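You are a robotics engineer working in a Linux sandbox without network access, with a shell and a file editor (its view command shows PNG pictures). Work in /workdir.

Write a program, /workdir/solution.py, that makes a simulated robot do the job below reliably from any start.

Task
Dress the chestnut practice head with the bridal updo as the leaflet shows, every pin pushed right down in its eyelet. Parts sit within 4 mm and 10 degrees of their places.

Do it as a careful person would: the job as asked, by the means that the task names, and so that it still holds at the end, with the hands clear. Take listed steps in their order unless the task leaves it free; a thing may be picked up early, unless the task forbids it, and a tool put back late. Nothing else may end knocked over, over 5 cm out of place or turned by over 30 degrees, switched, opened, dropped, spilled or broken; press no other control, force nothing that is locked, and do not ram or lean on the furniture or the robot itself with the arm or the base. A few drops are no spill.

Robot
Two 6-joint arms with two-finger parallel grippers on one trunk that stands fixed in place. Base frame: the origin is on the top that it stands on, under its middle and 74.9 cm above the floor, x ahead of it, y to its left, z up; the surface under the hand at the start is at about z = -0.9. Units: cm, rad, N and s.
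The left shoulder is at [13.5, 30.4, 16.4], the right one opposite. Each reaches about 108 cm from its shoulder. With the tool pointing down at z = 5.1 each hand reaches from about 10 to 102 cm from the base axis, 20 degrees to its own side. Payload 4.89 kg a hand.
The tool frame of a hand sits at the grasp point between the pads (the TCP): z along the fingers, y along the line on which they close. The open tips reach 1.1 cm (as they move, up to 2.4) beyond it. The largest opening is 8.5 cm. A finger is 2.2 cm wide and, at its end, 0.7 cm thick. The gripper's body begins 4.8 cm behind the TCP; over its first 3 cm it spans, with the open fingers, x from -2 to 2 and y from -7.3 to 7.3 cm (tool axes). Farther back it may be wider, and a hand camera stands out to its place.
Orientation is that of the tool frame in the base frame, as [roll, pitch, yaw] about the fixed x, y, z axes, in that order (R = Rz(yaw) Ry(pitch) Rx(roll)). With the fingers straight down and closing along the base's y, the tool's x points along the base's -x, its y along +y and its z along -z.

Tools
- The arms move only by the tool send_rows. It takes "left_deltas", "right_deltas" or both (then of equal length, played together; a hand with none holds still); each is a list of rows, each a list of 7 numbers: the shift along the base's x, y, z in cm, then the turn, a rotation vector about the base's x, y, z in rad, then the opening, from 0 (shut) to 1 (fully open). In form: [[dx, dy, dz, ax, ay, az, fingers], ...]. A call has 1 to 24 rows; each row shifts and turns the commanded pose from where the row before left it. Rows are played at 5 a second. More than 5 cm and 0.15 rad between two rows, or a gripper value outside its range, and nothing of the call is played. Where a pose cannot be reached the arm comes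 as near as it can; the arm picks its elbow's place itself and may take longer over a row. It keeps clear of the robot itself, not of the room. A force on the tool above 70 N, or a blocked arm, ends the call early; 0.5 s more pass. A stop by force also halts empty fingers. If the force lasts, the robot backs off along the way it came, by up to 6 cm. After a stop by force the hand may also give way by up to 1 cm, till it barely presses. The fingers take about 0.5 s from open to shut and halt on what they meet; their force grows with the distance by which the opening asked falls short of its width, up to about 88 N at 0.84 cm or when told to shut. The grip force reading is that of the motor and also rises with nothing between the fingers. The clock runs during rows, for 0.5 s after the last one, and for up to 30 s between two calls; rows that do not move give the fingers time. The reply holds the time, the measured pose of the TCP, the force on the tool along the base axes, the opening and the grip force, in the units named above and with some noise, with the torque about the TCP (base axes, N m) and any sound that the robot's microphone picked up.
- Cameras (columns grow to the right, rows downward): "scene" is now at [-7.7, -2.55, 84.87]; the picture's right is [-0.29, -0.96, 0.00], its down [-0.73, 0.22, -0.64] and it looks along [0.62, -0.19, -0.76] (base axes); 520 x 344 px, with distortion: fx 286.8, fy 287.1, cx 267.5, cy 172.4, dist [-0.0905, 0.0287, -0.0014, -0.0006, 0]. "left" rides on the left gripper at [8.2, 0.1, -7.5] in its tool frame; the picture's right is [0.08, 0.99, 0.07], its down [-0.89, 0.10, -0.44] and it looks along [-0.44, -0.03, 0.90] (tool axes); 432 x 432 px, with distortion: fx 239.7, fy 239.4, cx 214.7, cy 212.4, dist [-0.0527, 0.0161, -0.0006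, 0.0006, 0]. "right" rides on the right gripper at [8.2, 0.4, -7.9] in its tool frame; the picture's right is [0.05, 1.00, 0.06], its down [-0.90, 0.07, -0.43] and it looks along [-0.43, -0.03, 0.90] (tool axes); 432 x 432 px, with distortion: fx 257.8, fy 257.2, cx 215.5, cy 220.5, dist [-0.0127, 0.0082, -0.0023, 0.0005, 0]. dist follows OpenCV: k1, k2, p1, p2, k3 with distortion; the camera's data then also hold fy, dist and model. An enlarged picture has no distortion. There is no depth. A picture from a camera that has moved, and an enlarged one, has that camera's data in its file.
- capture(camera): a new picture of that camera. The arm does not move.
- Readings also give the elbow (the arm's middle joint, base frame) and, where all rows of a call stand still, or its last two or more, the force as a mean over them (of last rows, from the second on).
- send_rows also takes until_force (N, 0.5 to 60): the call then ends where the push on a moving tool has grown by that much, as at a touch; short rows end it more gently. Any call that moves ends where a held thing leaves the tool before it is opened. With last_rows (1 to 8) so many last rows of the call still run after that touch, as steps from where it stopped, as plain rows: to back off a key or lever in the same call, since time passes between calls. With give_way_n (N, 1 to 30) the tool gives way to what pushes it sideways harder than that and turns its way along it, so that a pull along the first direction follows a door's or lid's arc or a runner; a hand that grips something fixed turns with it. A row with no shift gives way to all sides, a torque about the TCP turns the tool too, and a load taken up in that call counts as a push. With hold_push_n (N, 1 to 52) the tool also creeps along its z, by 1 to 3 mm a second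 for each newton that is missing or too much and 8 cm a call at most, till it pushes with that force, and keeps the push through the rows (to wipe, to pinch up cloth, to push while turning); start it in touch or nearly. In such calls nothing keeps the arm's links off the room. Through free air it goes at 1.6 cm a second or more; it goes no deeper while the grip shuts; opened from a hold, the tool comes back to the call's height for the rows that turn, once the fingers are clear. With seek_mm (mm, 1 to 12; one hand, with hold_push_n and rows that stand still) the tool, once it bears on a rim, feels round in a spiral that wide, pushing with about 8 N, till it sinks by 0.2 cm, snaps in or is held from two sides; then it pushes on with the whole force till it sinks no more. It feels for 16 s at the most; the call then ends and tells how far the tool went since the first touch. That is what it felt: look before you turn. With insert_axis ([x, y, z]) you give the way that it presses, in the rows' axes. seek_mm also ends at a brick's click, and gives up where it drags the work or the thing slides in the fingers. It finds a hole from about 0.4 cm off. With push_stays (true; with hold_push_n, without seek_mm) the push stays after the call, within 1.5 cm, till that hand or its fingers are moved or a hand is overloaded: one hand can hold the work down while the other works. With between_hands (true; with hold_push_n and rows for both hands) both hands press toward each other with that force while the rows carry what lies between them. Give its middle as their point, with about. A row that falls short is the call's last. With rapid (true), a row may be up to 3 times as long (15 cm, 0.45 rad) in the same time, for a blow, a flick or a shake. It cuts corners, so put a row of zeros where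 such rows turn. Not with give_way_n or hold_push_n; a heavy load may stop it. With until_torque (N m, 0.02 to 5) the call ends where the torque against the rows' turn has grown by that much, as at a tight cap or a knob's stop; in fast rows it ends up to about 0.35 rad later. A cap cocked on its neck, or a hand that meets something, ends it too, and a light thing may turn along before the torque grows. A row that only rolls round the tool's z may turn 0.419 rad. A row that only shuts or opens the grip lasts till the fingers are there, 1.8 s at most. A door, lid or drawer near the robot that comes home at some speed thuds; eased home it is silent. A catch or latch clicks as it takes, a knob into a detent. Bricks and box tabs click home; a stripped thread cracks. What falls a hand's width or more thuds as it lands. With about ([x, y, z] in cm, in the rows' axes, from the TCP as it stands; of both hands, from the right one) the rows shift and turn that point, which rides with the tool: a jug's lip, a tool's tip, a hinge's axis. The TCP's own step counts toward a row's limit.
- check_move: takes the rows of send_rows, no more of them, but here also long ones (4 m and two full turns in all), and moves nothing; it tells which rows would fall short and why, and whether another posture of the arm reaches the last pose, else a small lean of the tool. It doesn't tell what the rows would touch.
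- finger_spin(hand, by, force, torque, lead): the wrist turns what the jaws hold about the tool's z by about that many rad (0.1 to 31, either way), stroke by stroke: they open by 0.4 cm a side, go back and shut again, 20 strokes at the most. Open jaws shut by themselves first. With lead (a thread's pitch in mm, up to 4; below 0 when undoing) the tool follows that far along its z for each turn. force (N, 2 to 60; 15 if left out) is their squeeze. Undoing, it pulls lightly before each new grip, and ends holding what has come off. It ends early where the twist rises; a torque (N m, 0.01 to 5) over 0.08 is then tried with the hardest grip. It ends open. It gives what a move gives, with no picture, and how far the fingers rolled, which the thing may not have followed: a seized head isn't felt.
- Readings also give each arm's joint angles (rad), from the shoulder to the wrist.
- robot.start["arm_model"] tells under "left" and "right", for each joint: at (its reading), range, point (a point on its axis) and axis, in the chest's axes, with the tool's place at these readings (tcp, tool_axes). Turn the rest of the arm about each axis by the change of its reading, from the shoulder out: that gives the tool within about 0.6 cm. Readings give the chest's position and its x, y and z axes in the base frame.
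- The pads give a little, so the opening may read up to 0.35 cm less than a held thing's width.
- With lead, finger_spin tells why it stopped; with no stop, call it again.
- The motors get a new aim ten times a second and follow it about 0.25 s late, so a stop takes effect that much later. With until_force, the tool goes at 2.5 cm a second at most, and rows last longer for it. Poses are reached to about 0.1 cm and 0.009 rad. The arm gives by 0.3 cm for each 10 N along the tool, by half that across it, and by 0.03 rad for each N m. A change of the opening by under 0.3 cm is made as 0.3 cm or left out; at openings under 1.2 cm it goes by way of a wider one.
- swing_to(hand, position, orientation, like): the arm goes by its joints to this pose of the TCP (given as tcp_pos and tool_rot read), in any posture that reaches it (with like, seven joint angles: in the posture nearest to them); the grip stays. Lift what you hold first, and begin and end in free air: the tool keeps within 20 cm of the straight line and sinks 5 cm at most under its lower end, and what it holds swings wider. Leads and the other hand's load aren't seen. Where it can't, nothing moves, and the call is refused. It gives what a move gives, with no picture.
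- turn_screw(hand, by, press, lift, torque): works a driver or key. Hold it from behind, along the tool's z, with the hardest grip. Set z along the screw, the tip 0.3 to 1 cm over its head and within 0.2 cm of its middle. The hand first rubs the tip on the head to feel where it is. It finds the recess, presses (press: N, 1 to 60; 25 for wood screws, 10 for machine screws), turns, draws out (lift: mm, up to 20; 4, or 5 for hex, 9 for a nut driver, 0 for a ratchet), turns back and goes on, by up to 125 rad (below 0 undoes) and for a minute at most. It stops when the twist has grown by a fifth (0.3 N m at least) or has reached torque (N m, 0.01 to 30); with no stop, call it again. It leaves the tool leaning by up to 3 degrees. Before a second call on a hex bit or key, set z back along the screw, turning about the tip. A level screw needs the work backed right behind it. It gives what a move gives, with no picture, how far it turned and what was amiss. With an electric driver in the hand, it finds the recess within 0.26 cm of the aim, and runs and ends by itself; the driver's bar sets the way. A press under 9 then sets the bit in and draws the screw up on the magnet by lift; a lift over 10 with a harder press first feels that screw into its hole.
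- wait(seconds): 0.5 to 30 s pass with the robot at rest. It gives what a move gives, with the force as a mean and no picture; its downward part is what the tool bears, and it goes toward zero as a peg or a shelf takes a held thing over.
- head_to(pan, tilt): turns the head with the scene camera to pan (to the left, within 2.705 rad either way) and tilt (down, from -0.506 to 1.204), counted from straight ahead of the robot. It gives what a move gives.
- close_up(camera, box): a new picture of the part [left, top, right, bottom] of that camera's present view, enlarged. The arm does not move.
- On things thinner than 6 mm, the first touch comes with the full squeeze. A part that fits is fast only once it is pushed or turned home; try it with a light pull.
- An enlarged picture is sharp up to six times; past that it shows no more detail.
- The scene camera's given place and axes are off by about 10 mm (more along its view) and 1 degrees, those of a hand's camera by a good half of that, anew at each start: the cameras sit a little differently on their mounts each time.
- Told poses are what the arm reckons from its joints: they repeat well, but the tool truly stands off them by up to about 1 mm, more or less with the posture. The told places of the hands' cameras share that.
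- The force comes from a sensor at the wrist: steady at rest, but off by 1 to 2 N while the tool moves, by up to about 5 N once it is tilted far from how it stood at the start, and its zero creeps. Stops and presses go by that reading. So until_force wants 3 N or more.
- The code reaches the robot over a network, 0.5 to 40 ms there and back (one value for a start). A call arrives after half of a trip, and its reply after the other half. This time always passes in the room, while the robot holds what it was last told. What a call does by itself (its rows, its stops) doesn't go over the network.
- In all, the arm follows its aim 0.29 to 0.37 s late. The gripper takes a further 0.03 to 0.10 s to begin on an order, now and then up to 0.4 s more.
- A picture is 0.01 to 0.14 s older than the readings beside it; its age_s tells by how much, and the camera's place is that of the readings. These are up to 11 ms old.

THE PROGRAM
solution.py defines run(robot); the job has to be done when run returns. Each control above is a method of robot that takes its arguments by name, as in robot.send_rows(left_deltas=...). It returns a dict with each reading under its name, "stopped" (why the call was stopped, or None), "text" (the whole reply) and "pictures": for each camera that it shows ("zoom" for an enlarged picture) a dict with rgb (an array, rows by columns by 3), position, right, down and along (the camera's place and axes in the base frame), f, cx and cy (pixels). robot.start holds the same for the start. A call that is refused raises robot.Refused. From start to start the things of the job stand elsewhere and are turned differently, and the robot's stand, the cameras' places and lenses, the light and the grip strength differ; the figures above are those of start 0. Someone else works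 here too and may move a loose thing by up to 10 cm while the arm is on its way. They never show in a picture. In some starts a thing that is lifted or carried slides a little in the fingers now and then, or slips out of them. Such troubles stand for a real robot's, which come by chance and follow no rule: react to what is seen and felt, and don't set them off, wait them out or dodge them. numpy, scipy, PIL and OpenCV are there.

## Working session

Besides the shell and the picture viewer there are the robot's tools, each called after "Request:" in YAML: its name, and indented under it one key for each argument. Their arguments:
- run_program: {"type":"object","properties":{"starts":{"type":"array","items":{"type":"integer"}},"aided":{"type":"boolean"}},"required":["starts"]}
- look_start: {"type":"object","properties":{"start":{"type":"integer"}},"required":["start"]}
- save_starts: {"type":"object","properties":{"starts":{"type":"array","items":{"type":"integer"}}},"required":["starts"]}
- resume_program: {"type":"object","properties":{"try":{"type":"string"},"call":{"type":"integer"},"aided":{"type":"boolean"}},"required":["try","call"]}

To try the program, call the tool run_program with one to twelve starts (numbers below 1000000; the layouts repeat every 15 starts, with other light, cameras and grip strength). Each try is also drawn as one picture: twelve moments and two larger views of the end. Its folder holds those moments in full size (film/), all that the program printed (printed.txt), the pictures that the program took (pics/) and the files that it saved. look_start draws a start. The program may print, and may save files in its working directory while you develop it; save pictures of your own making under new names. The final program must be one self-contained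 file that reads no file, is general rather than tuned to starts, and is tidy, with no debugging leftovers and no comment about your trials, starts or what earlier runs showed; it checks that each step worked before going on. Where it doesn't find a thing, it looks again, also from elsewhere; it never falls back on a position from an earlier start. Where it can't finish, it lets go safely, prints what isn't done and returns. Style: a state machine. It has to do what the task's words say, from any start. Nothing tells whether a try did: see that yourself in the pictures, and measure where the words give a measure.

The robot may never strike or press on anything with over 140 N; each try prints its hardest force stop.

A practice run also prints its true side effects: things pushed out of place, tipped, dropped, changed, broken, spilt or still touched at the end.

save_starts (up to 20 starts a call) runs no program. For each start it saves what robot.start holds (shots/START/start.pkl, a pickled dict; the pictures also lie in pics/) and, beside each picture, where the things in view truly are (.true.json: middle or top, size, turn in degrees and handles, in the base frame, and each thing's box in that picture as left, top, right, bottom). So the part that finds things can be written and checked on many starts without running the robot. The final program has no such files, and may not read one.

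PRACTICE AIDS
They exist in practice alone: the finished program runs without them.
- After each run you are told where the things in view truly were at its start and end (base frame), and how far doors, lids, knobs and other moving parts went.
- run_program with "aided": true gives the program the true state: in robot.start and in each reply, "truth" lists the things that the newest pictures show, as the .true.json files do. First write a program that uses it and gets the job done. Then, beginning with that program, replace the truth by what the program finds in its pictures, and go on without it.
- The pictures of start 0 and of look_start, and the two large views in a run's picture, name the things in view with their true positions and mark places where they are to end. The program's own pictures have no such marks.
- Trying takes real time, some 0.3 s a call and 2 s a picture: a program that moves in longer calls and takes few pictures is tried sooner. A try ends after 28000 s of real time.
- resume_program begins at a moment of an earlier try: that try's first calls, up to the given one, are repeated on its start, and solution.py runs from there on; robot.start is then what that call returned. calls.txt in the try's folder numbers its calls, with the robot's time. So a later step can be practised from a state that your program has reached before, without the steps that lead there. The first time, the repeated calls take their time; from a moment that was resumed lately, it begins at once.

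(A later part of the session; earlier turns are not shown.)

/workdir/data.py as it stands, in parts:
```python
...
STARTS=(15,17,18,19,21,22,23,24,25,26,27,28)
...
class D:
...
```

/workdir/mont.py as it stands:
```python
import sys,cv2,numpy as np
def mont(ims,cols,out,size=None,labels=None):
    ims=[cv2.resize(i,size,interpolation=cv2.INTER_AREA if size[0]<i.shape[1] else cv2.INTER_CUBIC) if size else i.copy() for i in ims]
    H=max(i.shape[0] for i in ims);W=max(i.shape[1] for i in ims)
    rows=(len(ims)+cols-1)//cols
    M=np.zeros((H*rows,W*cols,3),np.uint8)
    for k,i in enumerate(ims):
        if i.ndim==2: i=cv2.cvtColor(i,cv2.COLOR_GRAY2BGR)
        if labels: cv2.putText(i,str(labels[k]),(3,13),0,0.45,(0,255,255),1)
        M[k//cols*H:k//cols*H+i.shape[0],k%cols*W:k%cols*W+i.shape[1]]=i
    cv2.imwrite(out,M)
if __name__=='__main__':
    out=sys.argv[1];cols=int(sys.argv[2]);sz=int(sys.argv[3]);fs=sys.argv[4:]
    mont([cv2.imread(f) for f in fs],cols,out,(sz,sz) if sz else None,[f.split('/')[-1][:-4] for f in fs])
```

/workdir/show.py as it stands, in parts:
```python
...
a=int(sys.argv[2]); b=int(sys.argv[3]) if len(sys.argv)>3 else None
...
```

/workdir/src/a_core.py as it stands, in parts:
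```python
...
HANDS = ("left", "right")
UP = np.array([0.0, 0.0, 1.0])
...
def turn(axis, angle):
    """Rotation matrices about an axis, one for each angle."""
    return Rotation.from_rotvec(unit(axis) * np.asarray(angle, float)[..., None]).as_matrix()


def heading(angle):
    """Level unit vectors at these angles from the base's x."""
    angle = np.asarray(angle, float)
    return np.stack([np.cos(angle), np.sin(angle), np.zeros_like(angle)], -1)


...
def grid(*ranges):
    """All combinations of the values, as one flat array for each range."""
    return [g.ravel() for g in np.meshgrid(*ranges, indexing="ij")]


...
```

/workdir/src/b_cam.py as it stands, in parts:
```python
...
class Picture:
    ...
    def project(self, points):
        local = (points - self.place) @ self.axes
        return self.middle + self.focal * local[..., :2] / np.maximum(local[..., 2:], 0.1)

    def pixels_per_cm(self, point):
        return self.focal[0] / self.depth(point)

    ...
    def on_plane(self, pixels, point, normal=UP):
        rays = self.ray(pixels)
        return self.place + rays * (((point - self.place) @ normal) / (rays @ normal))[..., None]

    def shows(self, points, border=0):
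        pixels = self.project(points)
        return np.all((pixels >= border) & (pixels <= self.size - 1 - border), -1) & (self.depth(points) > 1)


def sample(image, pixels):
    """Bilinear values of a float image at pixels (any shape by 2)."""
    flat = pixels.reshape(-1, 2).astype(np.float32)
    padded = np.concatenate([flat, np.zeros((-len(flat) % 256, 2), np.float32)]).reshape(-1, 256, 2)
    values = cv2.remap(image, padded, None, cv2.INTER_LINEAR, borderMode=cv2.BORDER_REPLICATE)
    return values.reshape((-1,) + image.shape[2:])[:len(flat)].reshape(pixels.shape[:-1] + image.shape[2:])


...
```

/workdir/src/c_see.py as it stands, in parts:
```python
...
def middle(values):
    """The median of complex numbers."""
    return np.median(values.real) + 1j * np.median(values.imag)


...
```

```bash
cd /workdir && cat src/f_arm.py src/dbg.py src/x4.py data.py logs.py
```

```text
# ---------------------------------------------------------------- one arm

class Arm:
    """Moves one arm round the obstacles and works its gripper and camera."""

    def __init__(self, robot, hand, surroundings):
        self.robot, self.hand, self.surroundings = robot, hand, surroundings
        self.linkage = Linkage(robot.start["arm_model"][hand], np.array(robot.start["chest position"]))
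        self.partner = None
        self.load = np.zeros((0, 4))
        self.fix, self.palette = np.zeros(6), Palette()
        self.random = np.random.default_rng(0)
        self._read(robot.start)
        self.grip = min(self.opening, MAX_OPENING)
        self.lens = {k: v for k, v in robot.start["pictures"][hand].items() if k != "rgb"}
        first = Picture(robot.start["pictures"][hand], self.fix)
        self.picture_size = first.size
        self.mount_place = (first.place - self.place) @ self.axes
        self.mount_axes = self.axes.T @ first.axes

    def _read(self, reply):
        self.place = np.array(reply[self.hand + "_tcp_pos"], float)
        self.axes = Rotation.from_euler("xyz", reply[self.hand + "_tool_rot"]).as_matrix()
        self.force = np.array(reply[self.hand + "_wrist_force"], float)
        self.opening = float(reply[self.hand + "_gripper_width"])
        self.posture = self.linkage.solve(self.place, self.axes)[0]
        self.stopped = reply["stopped"]
        self.settled = False

    # -- what is in the way

    def body(self, posture=None):
        """This arm as obstacles for the other one."""
        posture = self.posture if posture is None else posture
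        place, axes = self.linkage.pose(posture)
        centres, radii = hand_balls(self.opening, False)
        links, link_radii = self.linkage.balls(posture)
        return [Balls(place + centres @ axes.T, radii + 1.5), Balls(links[:20], link_radii[:20] + 2),
                Balls(links[20:], link_radii[20:] + 2)]

    def gaps(self, postures, obstacles, opening=None, fine=False):
        """The clearance of the whole arm in each posture; the load counts unless `fine`."""
        centres, radii = hand_balls(self.opening if opening is None else opening, fine)
        if not fine:
            centres, radii = np.vstack([centres, self.load[:, :3]]), np.r_[radii, self.load[:, 3]]
        gaps = np.where(self.linkage.folded(postures), -9.0, clearance(*self.linkage.balls(postures), obstacles))
        free = np.flatnonzero(gaps > -3)
        places, axes = self.linkage.pose(postures[free])
        hand = places[:, None] + centres @ axes.transpose(0, 2, 1)
        gaps[free] = np.minimum(gaps[free], clearance(hand, radii, obstacles))
        return gaps

    def rate(self, places, axes, obstacles, opening=None, fine=False):
        """Postures and clearances for tool poses; a pose out of reach has a clearance of minus infinity."""
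        postures, reached = self.linkage.solve(places, axes)
        gaps = np.full(len(postures), -np.inf)
        gaps[reached] = self.gaps(postures[reached], obstacles, opening, fine)
        return postures, gaps

    def effort(self, postures):
        return norm((postures - self.posture) * Linkage.WEIGHT)

    # -- planning

    def _route(self, goal, margin=1.5):
        """Postures that lead from here to the goal, clear of everything."""
        obstacles = self.surroundings() + self.partner.body()
        ends = np.stack([self.posture, goal])
        end_gaps = self.gaps(ends, obstacles) - 0.15

        def free(a, b):
            steps = np.linspace(a, b, int(norm((b - a) * Linkage.WEIGHT) / 0.05) + 2)
            leeway = (end_gaps + 2.5 * norm((steps[:, None] - ends) * Linkage.WEIGHT)).min(1)
            return bool(np.all(self.gaps(steps, obstacles) >= np.minimum(margin, leeway)))

        if free(*ends):
            return list(ends)
        route = self._grow_trees(ends, free)
        route = [q for a, b in zip(route, route[1:]) for q in (a, (a + b) / 2)] + [goal]
        short, at = [route[0]], 0
        while at < len(route) - 1:
            at = next(k for k in range(len(route) - 1, at, -1) if k == at + 1 or free(route[at], route[k]))
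            short.append(route[at])
        return short

    def _grow_trees(self, ends, free):
        """Grows a random tree of free postures from each end until the two join."""
        trees = [[[ends[0]]], [[ends[1]]]]
        spread = np.array([0.25, 0.3, 0.4, 0.5, 0.4, 0.4])
        for step in range(1200):
            near, far = trees[step % 2], trees[1 - step % 2]
            aim = ends[0] + (ends[1] - ends[0]) * self.random.uniform(-0.1, 1.1) + self.random.normal(size=6) * spread
            aim = np.clip(aim - [0, 0.25, 0, 0, 0, 0], Linkage.LOW, Linkage.HIGH)
            branch = min(near, key=lambda b: norm((b[-1] - aim) * Linkage.WEIGHT))
            stride = self.random.uniform(0.15, 1.0) / norm((aim - branch[-1]) * Linkage.WEIGHT)
            new = branch[-1] + (aim - branch[-1]) * min(1.0, stride)
            if not free(branch[-1], new):
                continue
            near.append(branch + [new])
            facing = min(far, key=lambda b: norm((b[-1] - new) * Linkage.WEIGHT))
            if free(new, facing[-1]):
                route = near[-1] + facing[::-1]
                return route if step % 2 == 0 else route[::-1]
        raise Setback(f"the {self.hand} arm finds no free way")

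    # -- moving

    def _play(self, rows, **options):
        for first in range(0, len(rows), 24):
            batch = [[float(v) for v in row] for row in rows[first:first + 24]]
            reply = self.robot.send_rows(**{self.hand + "_deltas": batch}, **options)
            self._read(reply)
            if self.stopped:
                break
        return reply

    def _row(self, shift=(0, 0, 0), rotation=(0, 0, 0)):
        return [*shift, *rotation, np.clip(self.grip / MAX_OPENING, 0, 1)]

    def travel(self, goal):
        """Goes to a posture through free air."""
        pace = 0.65 if len(self.load) else 0.9
        for _ in range(3):
            route = self._route(goal)
            dense = np.vstack([np.linspace(a, b, 200) for a, b in zip(route, route[1:])])
            places, axes = self.linkage.pose(dense)
            turns = Rotation.from_matrix(axes[1:] @ axes[:-1].transpose(0, 2, 1)).magnitude()
            spent = np.r_[0, np.cumsum(np.maximum(norm(np.diff(places, axis=0)) / 5, turns / 0.15))] / pace
            speeds = np.r_[0.4, np.ones(int(spent[-1]) + 1), 0.4]
            marks = np.r_[0, np.cumsum(speeds)] * spent[-1] / speeds.sum()
            places, axes = self.linkage.pose(np.stack([np.interp(marks, spent, q) for q in dense.T], 1))
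            turns = Rotation.from_matrix(axes[1:] @ axes[:-1].transpose(0, 2, 1)).as_rotvec()
            self._play([self._row(s, t) for s, t in zip(np.diff(places, axis=0), turns)])
            if self.stopped:
                raise Setback(f"the {self.hand} arm was stopped: {self.stopped}")
            if norm(self.place - places[-1]) < 1.0:
                return
        raise Setback(f"the {self.hand} arm fell short")

    def slide(self, place, axes=None, step=2.0, **options):
        """Goes straight to a pose, `step` cm a row."""
        shift = place - self.place
        rotation = np.zeros(3) if axes is None else Rotation.from_matrix(axes @ self.axes.T).as_rotvec()
        count = int(max(norm(shift) / step, norm(rotation) / 0.1)) + 1
        return self._play([self._row(shift / count, rotation / count)] * count, **options)

        self.grip = float(np.clip(opening, 0, MAX_OPENING))
        self._play([self._row()])

    # -- looking

    def camera_pose(self, place, axes):
        """Where the camera truly is when the tool is at this pose."""
        return (place + axes @ (self.mount_place + self.mount_axes @ self.fix[:3]),
                axes @ self.mount_axes @ Rotation.from_rotvec(self.fix[3:]).as_matrix())

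    def viewpoints(self, target, sights, distances, aim=(0.0, -0.2)):
        """Free postures that see the target along the given lines of sight, at `aim` (tangents) in the picture.

        Returns the postures and, for each, the index of its line of sight.
        """
        index, rolls = grid(np.arange(len(sights)), np.arange(0, 2 * np.pi, np.pi / 9))
        eye, eye_axes = self.camera_pose(np.zeros(3), np.eye(3))
        line = eye_axes @ unit([*aim, 1.0])
        frames = np.array([np.stack([*across(s), s], 1) for s in sights])
        axes = frames[index] @ turn(UP, rolls) @ np.stack([*across(line), line])
        places = target - (sights * np.reshape(distances, (-1, 1)))[index] - axes @ eye
        postures, gaps = self.rate(places, axes, self.surroundings() + self.partner.body())
        good = (gaps > 1.5) & (postures[:, 2] > 0.35)
        return postures[good], index[good]

    def settle(self):
        """Lets the arm come fully to rest."""
        if not self.settled:
            self._play([self._row()] * 2)
            self.settled = True

    def capture(self):
        self.settle()
        return Picture(self.robot.capture(camera=self.hand)["pictures"][self.hand], self.fix, self.palette)

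    def enlarge(self, box):
        self.settle()
        reply = self.robot.close_up(camera=self.hand, box=[int(round(v)) for v in box])
        return Picture(reply["pictures"]["zoom"], self.fix, self.palette)

    def close_up(self, target, width):
        """An enlarged picture, about `width` cm wide at the target."""
        eye, eye_axes = self.camera_pose(self.place, self.axes)
        local = (target - eye) @ eye_axes
        depth, lens, size = max(local[2], 1.0), self.lens, self.picture_size
        flat = local[:2] / depth
        k1, k2 = lens["dist"][:2] if lens.get("dist") is not None else (0, 0)
        pixel = lens["f"] * flat * (1 + k1 * (flat @ flat) + k2 * (flat @ flat) ** 2) + [lens["cx"], lens["cy"]]
        half = np.clip(width / 2 * lens["f"] / depth, size.min() / 12, size.min() / 2 - 1)
        pixel = np.clip(pixel, half, size - half)
        return self.enlarge([*(pixel - half), *(pixel + half)])

    def overview(self):
        """Two pictures that cover the part of the view that is free of the fingers."""
        width, side = self.picture_size[0], 0.6 * self.picture_size[1]
        return [self.enlarge([left, 0, left + side, side]) for left in (0, width - side)]

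import pickle, time, os
class Spy:
    """debug wrapper: logs every call and reply"""
    def __init__(s, robot):
        s._r = robot; s.start = robot.start; s.Refused = robot.Refused; s.log = []; s.tag = ''; s.truth = robot.start.get('truth'); s.n=0; s.last=robot.start
        s._add('start', {}, robot.start)
    def _add(s, name, kw, rep):
        rec = dict(rep)
        rec['pictures'] = {c: dict(p, rgb=cv2.imencode('.jpg', np.ascontiguousarray(p['rgb'][:, :, ::-1]), [cv2.IMWRITE_JPEG_QUALITY, 97, cv2.IMWRITE_JPEG_SAMPLING_FACTOR, cv2.IMWRITE_JPEG_SAMPLING_FACTOR_444])[1].tobytes()) for c, p in rep.get('pictures', {}).items()}
        with open('log%02d.pkl' % (s.n//100), 'ab') as f: pickle.dump((s.n, s.tag, name, kw, rec, time.time()), f)
        s.n+=1
    def __getattr__(s, name):
        fn = getattr(s._r, name)
        def call(**kw):
            rep = fn(**kw)
            s._add(name, kw, rep); s.last = rep
            if rep.get('truth'): s.truth = rep['truth']
            return rep
        return call

def sights_round(elevations, count=12):
    az, el = grid(np.arange(count) * 2 * np.pi / count, elevations)
    return heading(az) * np.cos(el)[:, None] - UP * np.sin(el)[:, None]

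def calibrate(a, top, obst):
    fit = MountFit(top)
    sights = sights_round([0.7,0.95,1.25])
    for k in range(9):
        if k<3:
            options=[(22,(0,-0.25)),(28,(0,-0.25))] if k<2 else [(d,aim) for d in (14,19,30) for aim in ((-0.5,-0.5),(0.5,-0.5),(0,0.12),(-0.5,0),(0.5,0))]
            q=np.vstack([a.viewpoints(fit.point, sights, [d]*len(sights), aim)[0] for d,aim in options])
        width=12 if k<2 else 6
        gain = fit.gain(*a.camera_pose(*a.linkage.pose(q)))
        j=np.argmax(gain-0.3*a.effort(q)); a.travel(q[j]); q=np.delete(q,j,0)
        p = a.close_up(fit.point, width)
        c = find_eyelet(p, fit.point, width)
        if c is None: print('miss'); continue
        fit.add(p, p.project(c)); a.fix = fit.fix
        if k>=1: obst[2]=Cylinder(fit.point*[1,1,0],fit.point,9,4)
    print(fit.point.round(2),fit.misses.round(3))
    return fit.point

def run(robot):
    robot = Spy(robot)
    obst = [Box([60,0,-10.0],np.eye(3),[300,300,20]), Box([75,0,14],np.eye(3),[84,160,30])]
    arms = {h: Arm(robot,h,lambda: list(obst)) for h in HANDS}
    for h in HANDS: arms[h].partner = arms[other(h)]
    park=lambda h: arms[h].travel(np.array([(1 if h=='left' else -1)*0.9,-0.1,1.45,1.35,0,0]))
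    for h in HANDS: park(h)
    robot.head_to(pan=0.0, tilt=0.85)
    robot.tag='scene'
    head,yaw=find_head_roughly(Picture(robot.capture(camera='scene')['pictures']['scene'],np.zeros(6)))
    F=turn(UP,yaw)
    obst[1:]=[Box(head+F@[-33,-34,14],F,[26,56,30]), Cylinder(head,head+28*UP,10), Box([75,0,8],np.eye(3),[84,160,17])]
    top=head+23*UP
    seen={}
    def note():
        for t in robot.truth: seen[(t['name'],)+tuple(np.round(t['centre']))]=t
    note(); done=set()
    for h in HANDS:
        a=arms[h]; robot.tag='calib '+h
        top=calibrate(a,top,obst)
        pickle.dump((top,a.fix,yaw),open(h+'.pkl','wb'))
        robot.tag='survey '+h
        M=F*[1,1 if h=='left' else -1,1]; foot=top*[1,1,0]
        for eye,tg in (((12,16,45),(2,16,0)),((14,44,45),(-4,32,0)),((-12,58,45),(-18,36,0)),((-24,38,48),(-2,26,0)),((-30,8,48),(-14,10,0))):
            eye,tg=foot+M@eye,foot+M@tg
            want=unit(tg-eye); S=np.vstack([want,sights_round([0.85,1.05,1.25,1.45],16)])
            q,i=a.viewpoints(tg,S,[norm(tg-eye)]*len(S),(0,-0.3))
            a.travel(q[np.argmin(a.effort(q)+10*angle_between(S[i],want))])
            a.overview(); note()
        robot.tag='fingers '+h; a.capture()
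        for key,t in list(seen.items()):
            c=np.array(t['centre'])
            if key in done or t['name'] in ('leaflet','pin holder') or (h=='left' and ((c-foot)@F)[1]<-3): continue
            done.add(key)
            if t['tilt']==0 and 'pin' in t['name'] and sum(k[0]==key[0] for k in done)>1: continue
            robot.tag='thing %s %s %s'%(h,t['name'].replace(' ','_'),','.join(map(str,c)))
            S=sights_round([0.65,0.9,1.15,1.4]); S=np.vstack([S,S]); D=np.repeat([28,38],len(S)//2)
            op=np.minimum(Cylinder(foot+5*UP,top-2*UP,8.5,6).distance(c-S[:,None]*np.arange(2.5,28,1.5)[:,None]).min(1),2.5)
            q,i=a.viewpoints(c,S,D)
            for k in range(2):
                if not len(q): break
                j=np.argmin(a.effort(q)-2*op[i]+D[i]*0.08); a.travel(q[j]); a.close_up(c,12 if 'pin' in t['name'] else t['size'][0]+6)
                keep=angle_between(S[i],S[i[j]])>0.6; q,i=q[keep],i[keep]
        if h=='left':
            robot.tag='screws'
            S=sights_round([0.5,0.65]); q,i=a.viewpoints(foot+UP,S,[36]*len(S),(0,-0.45))
            if len(q): a.travel(q[np.argmin(a.effort(q))]); a.close_up(foot+UP,16)
            park(h)
    pickle.dump(list(seen.values()),open('things.pkl','wb'))
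from logs import *
from mont import mont
import time
globals().update(src())
STARTS=(15,17,18,19,21,22,23,24,25,26,27,28)
NAMES={'hair bun':'bun','plait ring':'ring','pin curl':'curl','pearl pin':'pearl','blossom pin':'blossom','rose pin':'rose'}
class D:
    def __init__(s,n):
        run=f'/workdir/runs/022_start{n}'; s.L=L=load(run)
        s.things=pickle.load(open(run+'/things.pkl','rb'))
        c={h:pickle.load(open(f'{run}/{h}.pkl','rb')) for h in HANDS}
        s.top=(c['left'][0]+c['right'][0])/2; s.yaw=c['left'][2]
        ring=[t for t in s.things if 'ring' in t['name']][0]; s.scale=ring['size'][0]/14.5
        s.floor=s.top[2]-23.05*s.scale
        s.pal={h:Palette() for h in HANDS}; s.P={}; s.cal=c
        for l in L:
            if l['n'] and l['pic'] is not None and l['tag']!='scene':
                h=l['kw']['camera']; s.P.setdefault(l['tag'],[]).append(Picture(l['pic'],c[h][1],s.pal[h]))
        for h in HANDS:
            r=L[0]['rep']; p=Picture(r['pictures'][h],c[h][1])
            A=Rotation.from_euler('xyz',r[h+'_tool_rot']).as_matrix()
            x,y,z=grid(np.linspace(-.7,.7,6),(-4.25,4.25),np.linspace(-2,0.6,12))
            col=lambda ps,pts: np.vstack([sample(q.rgb.astype(np.float32),q.project(pts))[q.shows(pts)] for q in ps])
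            fingers=col([p],r[h+'_tcp_pos']+np.stack([x,y,z],1)@A.T)
            a,rr=grid(np.arange(60)*np.pi/30,np.arange(2,5.5,0.3))
            hair=col(s.P['calib '+h],s.top-2.7*UP+heading(a)*rr[:,None])
            x,y=grid(np.arange(-22,14.),np.arange(-45,45.))
            table=col(s.P['survey '+h],(s.top*[1,1,0]+np.stack([x,y,0*x],1)@turn(UP,s.yaw).T))
            s.pal[h].learn(fingers,hair,table)
        s.kit=kit(s.scale); s.survey=s.P['survey left']+s.P['survey right']
def draw(p,things,im=None,k=1):
    im=cv2.resize(p.rgb[:,:,::-1],None,fx=k,fy=k) if im is None else im
    for t in things:
        if p.depth(t.centre)<3: continue
        for pc in t.shape.pieces:
            px,nn,_=pc.outline(t.centre[None],t.axes[None],p)
            for q in px[0]: cv2.circle(im,tuple(np.clip((q+.5)*k-.5,-9999,9999).round().astype(int).tolist()),1,(255,255,0),-1)
    return im
def classes(p):
    C={'table':(0,90,0),'wood':(120,200,230),'hair':(0,60,160),'brass':(0,160,0),'stem':(255,255,0),'rose':(0,0,255),'blossom':(255,0,0),'pearl':(70,0,70)}
    return np.clip(sum(p.material(m)[...,:1]*np.array(c) for m,c in C.items() if m!='brass'),0,255).astype(np.uint8)
import pickle,glob,cv2,numpy as np,os
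def load(run, pics=True):
    out=[]
    for fn in sorted(glob.glob(run+'/log[0-9]*.pkl')):
        with open(fn,'rb') as f:
            while True:
                try: n,tag,name,kw,rec,t=pickle.load(f)
                except EOFError: break
                if pics:
                    for p in rec['pictures'].values(): p['rgb']=cv2.imdecode(np.frombuffer(p['rgb'],np.uint8),1)[:,:,::-1].copy()
                out.append(dict(n=n,tag=tag,name=name,kw=kw,rep=rec,t=t,pic=(list(rec['pictures'].values()) or [None])[0]))
    return out
def src(*extra):
    ns={}
    for f in sorted(glob.glob('/workdir/src/[a-h]_*.py'))+list(extra): exec(compile(open(f).read(),f,'exec'),ns)
    return ns
def plane(p,o,u,v,ur,vr,k,sample,step=1):
    U,V=np.meshgrid(np.arange(ur[0],ur[1],1/k),np.arange(vr[1],vr[0],-1/k))
    im=sample(p.rgb.astype(np.float32),p.project(o+U[...,None]*u+V[...,None]*v))
    im=(255*(im/255)**0.7).astype(np.uint8)[:,:,::-1].copy()
    ov=im.copy()
    for a in np.arange(ur[0],ur[1],step):
        cv2.line(ov,(int((a-ur[0])*k),0),(int((a-ur[0])*k),2000),(0,255,255) if round(a/step)%5==0 else (255,255,255),1)
    for a in np.arange(vr[0],vr[1],step):
        cv2.line(ov,(0,int((vr[1]-a)*k)),(2000,int((vr[1]-a)*k)),(0,255,255) if round(a/step)%5==0 else (255,255,255),1)
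    im=cv2.addWeighted(im,.75,ov,.25,0)
    for a in np.arange(vr[0],vr[1],step):
        if round(a/step)%5==0: cv2.putText(im,'%g'%round(a,2),(0,int((vr[1]-a)*k)),0,.5,(0,0,255),1)
    return im
```

```bash
cd /workdir && cat mont.py pv.py show.py; ls runs/022_start15 runs/022_start15/film; cat > /tmp/t.py <<'E'
from data import *
ims=[]
for n in (15,22,24,27):
    d=D(n)
    for i in (0,1,10,12):
        ims.append(cv2.resize(d.survey[i].rgb[:,:,::-1],(360,360),interpolation=cv2.INTER_AREA))
    print(n,d.survey[0].rgb.shape,d.survey[0].pixels_per_cm(d.top*[1,1,0]))
cv2.imwrite('tmp/a.png',np.vstack([np.hstack(ims[i:i+4]) for i in range(0,16,4)]))
E
PYTHONPATH=. python3 /tmp/t.py
```

```text
import sys,cv2,numpy as np
def mont(ims,cols,out,size=None,labels=None):
    ims=[cv2.resize(i,size,interpolation=cv2.INTER_AREA if size[0]<i.shape[1] else cv2.INTER_CUBIC) if size else i.copy() for i in ims]
    H=max(i.shape[0] for i in ims);W=max(i.shape[1] for i in ims)
    rows=(len(ims)+cols-1)//cols
    M=np.zeros((H*rows,W*cols,3),np.uint8)
    for k,i in enumerate(ims):
        if i.ndim==2: i=cv2.cvtColor(i,cv2.COLOR_GRAY2BGR)
        if labels: cv2.putText(i,str(labels[k]),(3,13),0,0.45,(0,255,255),1)
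        M[k//cols*H:k//cols*H+i.shape[0],k%cols*W:k%cols*W+i.shape[1]]=i
    cv2.imwrite(out,M)
if __name__=='__main__':
    out=sys.argv[1];cols=int(sys.argv[2]);sz=int(sys.argv[3]);fs=sys.argv[4:]
    mont([cv2.imread(f) for f in fs],cols,out,(sz,sz) if sz else None,[f.split('/')[-1][:-4] for f in fs])
import sys
from logs import *; from mont import mont
L=load(sys.argv[1]); a=int(sys.argv[2]); b=int(sys.argv[3]); cols=int(sys.argv[4]) if len(sys.argv)>4 else 4; sz=int(sys.argv[5]) if len(sys.argv)>5 else 432
P=[l for l in L if l['pic'] is not None and a<=l['n']<b and l['n']>0 and (len(sys.argv)<7 or sys.argv[6] in l['tag'])]
mont([(255*(l['pic']['rgb'][:,:,::-1]/255)**0.8).astype(np.uint8) for l in P],cols,'/workdir/tmp/a.png',(sz,sz),[f"{l['n']} {l['tag']}" for l in P])
import sys
from logs import *
L=load(sys.argv[1],False)
a=int(sys.argv[2]); b=int(sys.argv[3]) if len(sys.argv)>3 else None
std=('tcp_pos','tool_rot','wrist_force','torque:','gripper_width','grip_force','joint angles','elbow:','chest ','head pan','time_s','joints allow','taken','times; it has')
for l in L[a:b]:
    r=l['rep'];kw=dict(l['kw'])
    h=[k[:-7] for k in kw if k.endswith('_deltas')]
    s=f"{l['n']} {l['tag']} {l['name'][:5]}"
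    if h:
        h=h[0];rows=np.array(kw.pop(h+'_deltas'))
        s+=f" {h[0]} t={r['time_s']} n={len(rows)} d={rows[:,:3].sum(0).round(2)} g={rows[-1,6]*8.5:.2f} {kw or ''} -> {r[h+'_tcp_pos']} F={r[h+'_wrist_force']} w={r[h+'_gripper_width']} gf={r[h+'_grip_force']}"
        if len(sys.argv)>4: s+=f" q={r[h+'_joint angles']} rot={r[h+'_tool_rot']}"
    ex=[t for t in r['text'].split('\n') if not any(k in t for k in std)]
    print(s,' | '.join(ex))
runs/022_start15:
calls.txt
film
film.png
left.pkl
log00.pkl
log01.pkl
pics
printed.txt
right.pkl
solution.py
things.pkl

runs/022_start15/film:
00_0s.png
01_14s.png
02_34s.png
03_51s.png
04_72s.png
05_91s.png
06_112s.png
07_134s.png
08_160s.png
09_182s.png
10_218s.png
11_243s.pngTraceback (most recent call last):
  File "/tmp/t.py", line 1, in <module>
    from data import *
  File "/workdir/data.py", line 1, in <module>
    from logs import *
  File "/workdir/logs.py", line 1, in <module>
    import pickle,glob,cv2,numpy as np,os
ModuleNotFoundError: No module named 'cv2'
```

View /workdir/tmp/a.png

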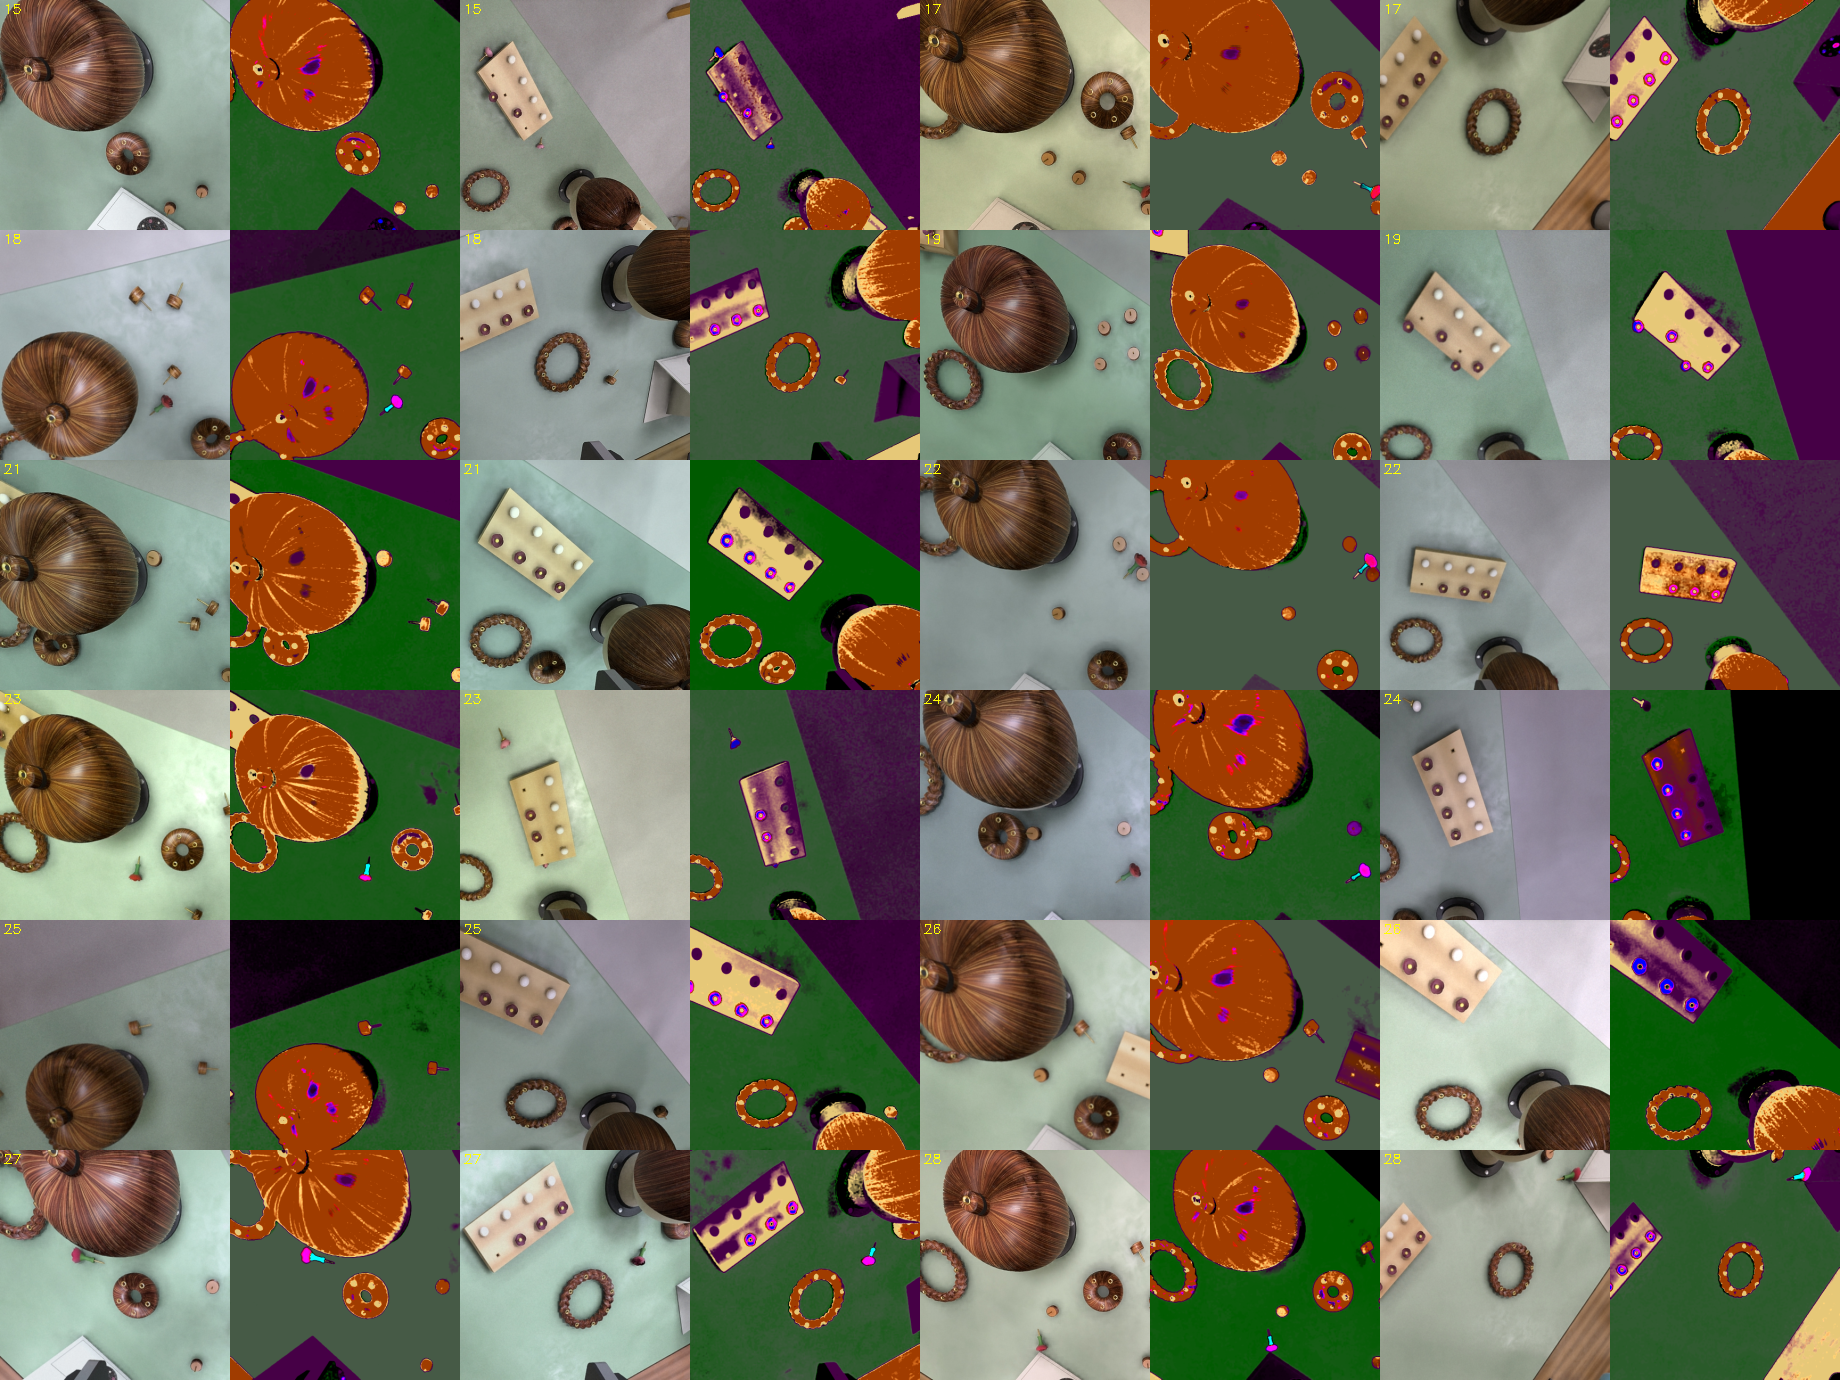

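```bash
cd /workdir && cat > t.py <<'E'
from data import *
np.set_printoptions(precision=2,suppress=True,linewidth=200)
w=np.exp(2j*np.pi/3*np.arange(3))
for n in STARTS:
    d=D(n)
    if n==15:
        for t in d.things[:6]: print(t)
    for h in HANDS:
        ps=d.P['survey '+h]
        col=lambda ps,pts: np.vstack([sample(cv2.GaussianBlur(q.rgb.astype(np.float32),(0,0),.8),q.project(pts))[q.shows(pts)] for q in ps])
        x,y=grid(np.arange(-22,14.),np.arange(-45,45.))
        T=np.median(col(ps,(d.top*[1,1,0]+np.stack([x,y,0*x],1)@turn(UP,d.yaw).T)),0)
        a,rr=grid(np.arange(60)*np.pi/30,np.arange(2,5.5,0.3))
        H=col(d.P['calib '+h],d.top-2.7*UP+heading(a)*rr[:,None])
        def f(c):
            c=c/T; z=c@w/(c.mean(-1)+.05); return middle(z),np.median(np.log(c.mean(-1)))
        zh,lh=f(H)
        s=f'{n} {h[0]} T={T.round()} hair {np.degrees(np.angle(zh)):.0f} {abs(zh):.2f} {lh:.2f}'
        for name in ('pin holder','pearl pin','blossom pin','pin curl','hair bun'):
            C=[]
            for t in d.things:
                if t['name']!=name: continue
                c=np.array(t['centre'])
                if name=='pin holder': pts=c+heading(np.arange(20))*np.linspace(0,1.2,20)[:,None]; pts[:,2]=2*c[2]-d.floor
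                elif name=='hair bun': pts=c+heading(np.arange(20))*3.5
                elif name=='pin curl':
                    if t['tilt']<170: continue
                    pts=c+heading(np.arange(20))*.8-0.6*UP
                else:
                    if t['tilt']>10: continue
                    pts=c+heading(np.arange(20))*(.3 if name=='pearl pin' else .65)+1.2*UP
                C.append(col(ps,pts))
            if C and len(np.vstack(C)):
                z,l=f(np.vstack(C)); s+=f' | {name.replace("pin","").strip()[:5]} {np.degrees(np.angle(z/zh)):.0f} {abs(z/zh):.2f} {l:.2f}'
        print(s)
E
python3 t.py
```

```text
{'name': 'hair bun', 'centre': [63.2, -26.2, 0.7], 'size': [8.4, 8.5, 3.1], 'yaw': -125.0, 'tilt': 0, 'foot_top_z': [-0.9, 2.2]}
{'name': 'plait ring', 'centre': [66.1, 6.3, 0.1], 'size': [13.6, 13.6, 2.0], 'yaw': 84.0, 'tilt': 0, 'foot_top_z': [-1.6, 1.8]}
{'name': 'pin curl', 'centre': [54.5, -37.6, 1.1], 'size': [2.4, 2.4, 4.0], 'yaw': 35.0, 'tilt': 180, 'foot_top_z': [-0.9, 3.1]}
{'name': 'pin curl', 'centre': [80.0, -50.0, 0.3], 'size': [2.4, 2.4, 4.0], 'yaw': 38.0, 'tilt': 90, 'foot_top_z': [-1.4, 2.0]}
{'name': 'pin curl', 'centre': [68.0, -66.3, 1.1], 'size': [2.4, 2.4, 4.0], 'yaw': -161.0, 'tilt': 180, 'foot_top_z': [-0.9, 3.1]}
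{'name': 'pin curl', 'centre': [79.0, -42.3, 0.3], 'size': [2.4, 2.4, 4.0], 'yaw': -39.0, 'tilt': 90, 'foot_top_z': [-1.2, 1.7]}
15 l T=[142. 151. 135.] hair 10 0.61 -0.58 | holde 5 0.51 0.25 | pearl -63 0.14 0.52 | bloss -30 0.79 -0.57 | curl 5 0.85 -0.07 | hair  0 0.96 -1.05
15 r T=[143. 161. 149.] hair 10 0.60 -0.53 | holde 6 0.50 0.33 | curl 5 0.82 -0.06 | hair  2 1.07 -0.73
17 l T=[153. 154. 126.] hair 22 0.64 -0.83 | pearl -97 0.15 0.24 | bloss -28 0.74 -0.89 | curl 4 0.90 -0.42 | hair  2 1.13 -1.77
17 r T=[173. 172. 135.] hair 20 0.65 -0.97 | pearl 2 0.97 -0.51 | bloss -18 0.81 -0.90 | curl 4 0.81 -0.37 | hair  2 1.02 -1.08
18 l T=[146. 157. 152.] hair 20 0.69 -0.71 | pearl -62 0.11 0.34 | bloss -30 0.78 -0.68 | hair  3 0.96 -1.19
18 r T=[156. 169. 169.] hair 20 0.70 -0.70 | pearl -47 0.11 0.25 | bloss -16 0.68 -0.45 | hair  2 1.03 -1.00
19 l T=[130. 153. 134.] hair 7 0.71 -0.62 | holde 4 0.55 0.13 | pearl -44 0.17 0.46 | bloss -28 0.75 -0.60 | curl 2 1.01 -0.79 | hair  3 1.00 -1.46
19 r T=[128. 152. 132.] hair 6 0.68 -0.64 | pearl -45 0.17 0.48 | bloss -33 0.82 -0.50 | curl 4 0.82 -0.09 | hair  -2 0.84 -0.49
21 l T=[133. 160. 144.] hair 17 0.62 -0.54 | holde 5 0.56 0.23 | pearl -33 0.18 0.50 | bloss -31 0.80 -0.57 | curl 1 1.11 -0.90 | hair  2 1.11 -0.90
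21 r T=[145. 174. 157.] hair 17 0.64 -0.50 | holde 5 0.91 -0.18 | pearl -27 0.22 0.35 | bloss 1 1.04 -0.61 | curl 5 0.89 -0.15 | hair  1 0.99 -0.77
22 l T=[138. 147. 142.] hair 21 0.64 -0.67 | pearl -47 0.11 0.35 | bloss -17 0.75 -0.70 | curl 3 0.89 -0.52 | hair  5 1.10 -1.08
22 r T=[143. 154. 150.] hair 21 0.66 -0.76 | pearl -6 0.68 -0.54 | bloss -23 0.82 -0.59 | curl 3 0.73 -0.23 | hair  2 1.15 -1.01
23 l T=[183. 195. 159.] hair 25 0.85 -0.95 | holde 5 0.44 -0.09 | pearl -116 0.10 0.19 | bloss -24 0.66 -0.87 | hair  1 0.92 -1.10
23 r T=[181. 201. 166.] hair 24 0.84 -0.95 | pearl -97 0.11 0.21 | bloss -4 0.80 -0.82 | curl 3 0.74 -0.36 | hair  1 0.89 -0.95
24 l T=[133. 138. 139.] hair 19 0.63 -0.63 | pearl -54 0.11 0.53 | bloss -30 0.76 -0.62 | curl 3 0.91 -0.44 | hair  2 1.10 -1.11
24 r T=[142. 153. 160.] hair 19 0.62 -0.65 | curl 4 0.82 -0.05 | hair  1 1.00 -0.71
25 l T=[134. 145. 138.] hair 17 0.65 -0.66 | pearl -62 0.18 0.36 | bloss -29 0.84 -0.78 | hair  2 1.03 -1.01
25 r T=[133. 146. 133.] hair 18 0.73 -0.73 | hair  1 0.96 -0.73
26 l T=[184. 195. 174.] hair 14 0.62 -0.67 | holde 2 0.46 0.07 | pearl -102 0.15 0.32 | bloss -37 0.81 -0.63 | curl 5 0.81 -0.22 | hair  4 0.95 -0.55
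26 r T=[158. 169. 149.] hair 14 0.68 -0.74 | curl 3 0.77 -0.20 | hair  1 0.97 -0.70
27 l T=[159. 181. 166.] hair 3 0.59 -0.59 | pearl -52 0.17 0.26 | bloss -35 0.84 -0.62 | curl 7 0.96 -0.59 | hair  3 1.09 -1.10
27 r T=[169. 193. 179.] hair 4 0.62 -0.62 | pearl -1 1.10 -0.46 | bloss -24 0.78 -0.52 | curl 3 0.68 -0.09 | hair  1 0.97 -0.87
28 l T=[170. 174. 158.] hair 12 0.68 -0.76 | pearl -85 0.13 0.31 | bloss -28 0.79 -0.71 | curl 3 0.73 -0.19 | hair  2 1.02 -1.21
28 r T=[184. 188. 170.] hair 11 0.67 -0.73 | holde 12 0.41 0.15 | pearl -92 0.15 0.30 | bloss -29 0.78 -0.59 | curl 5 0.82 -0.18 | hair  2 1.12 -0.95
```

```bash
cd /workdir
cat > t.py <<'E'
from data import *
d=D(24)
sc=[l for l in d.L if l['tag']=='scene' and l['pic'] is not None][0]['pic']['rgb']
mont([p.rgb[:,:,::-1] for p in d.survey+d.P['fingers right']+d.P['screws']]+[sc[:,:,::-1]],6,'tmp/a.png',(300,300),list(range(23)))
print(d.survey[0].rgb.shape,[round(p.pixels_per_cm(p.on_plane(p.size/2,np.zeros(3))),1) for p in d.survey])
E
python3 t.py
```

```text
(432, 432, 3) [np.float64(8.7), np.float64(9.5), np.float64(7.8), np.float64(9.0), np.float64(6.9), np.float64(9.7), np.float64(6.9), np.float64(8.7), np.float64(7.5), np.float64(9.1), np.float64(9.3), np.float64(9.8), np.float64(8.5), np.float64(9.2), np.float64(7.5), np.float64(10.0), np.float64(9.7), np.float64(7.0), np.float64(9.7), np.float64(8.1)]
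```

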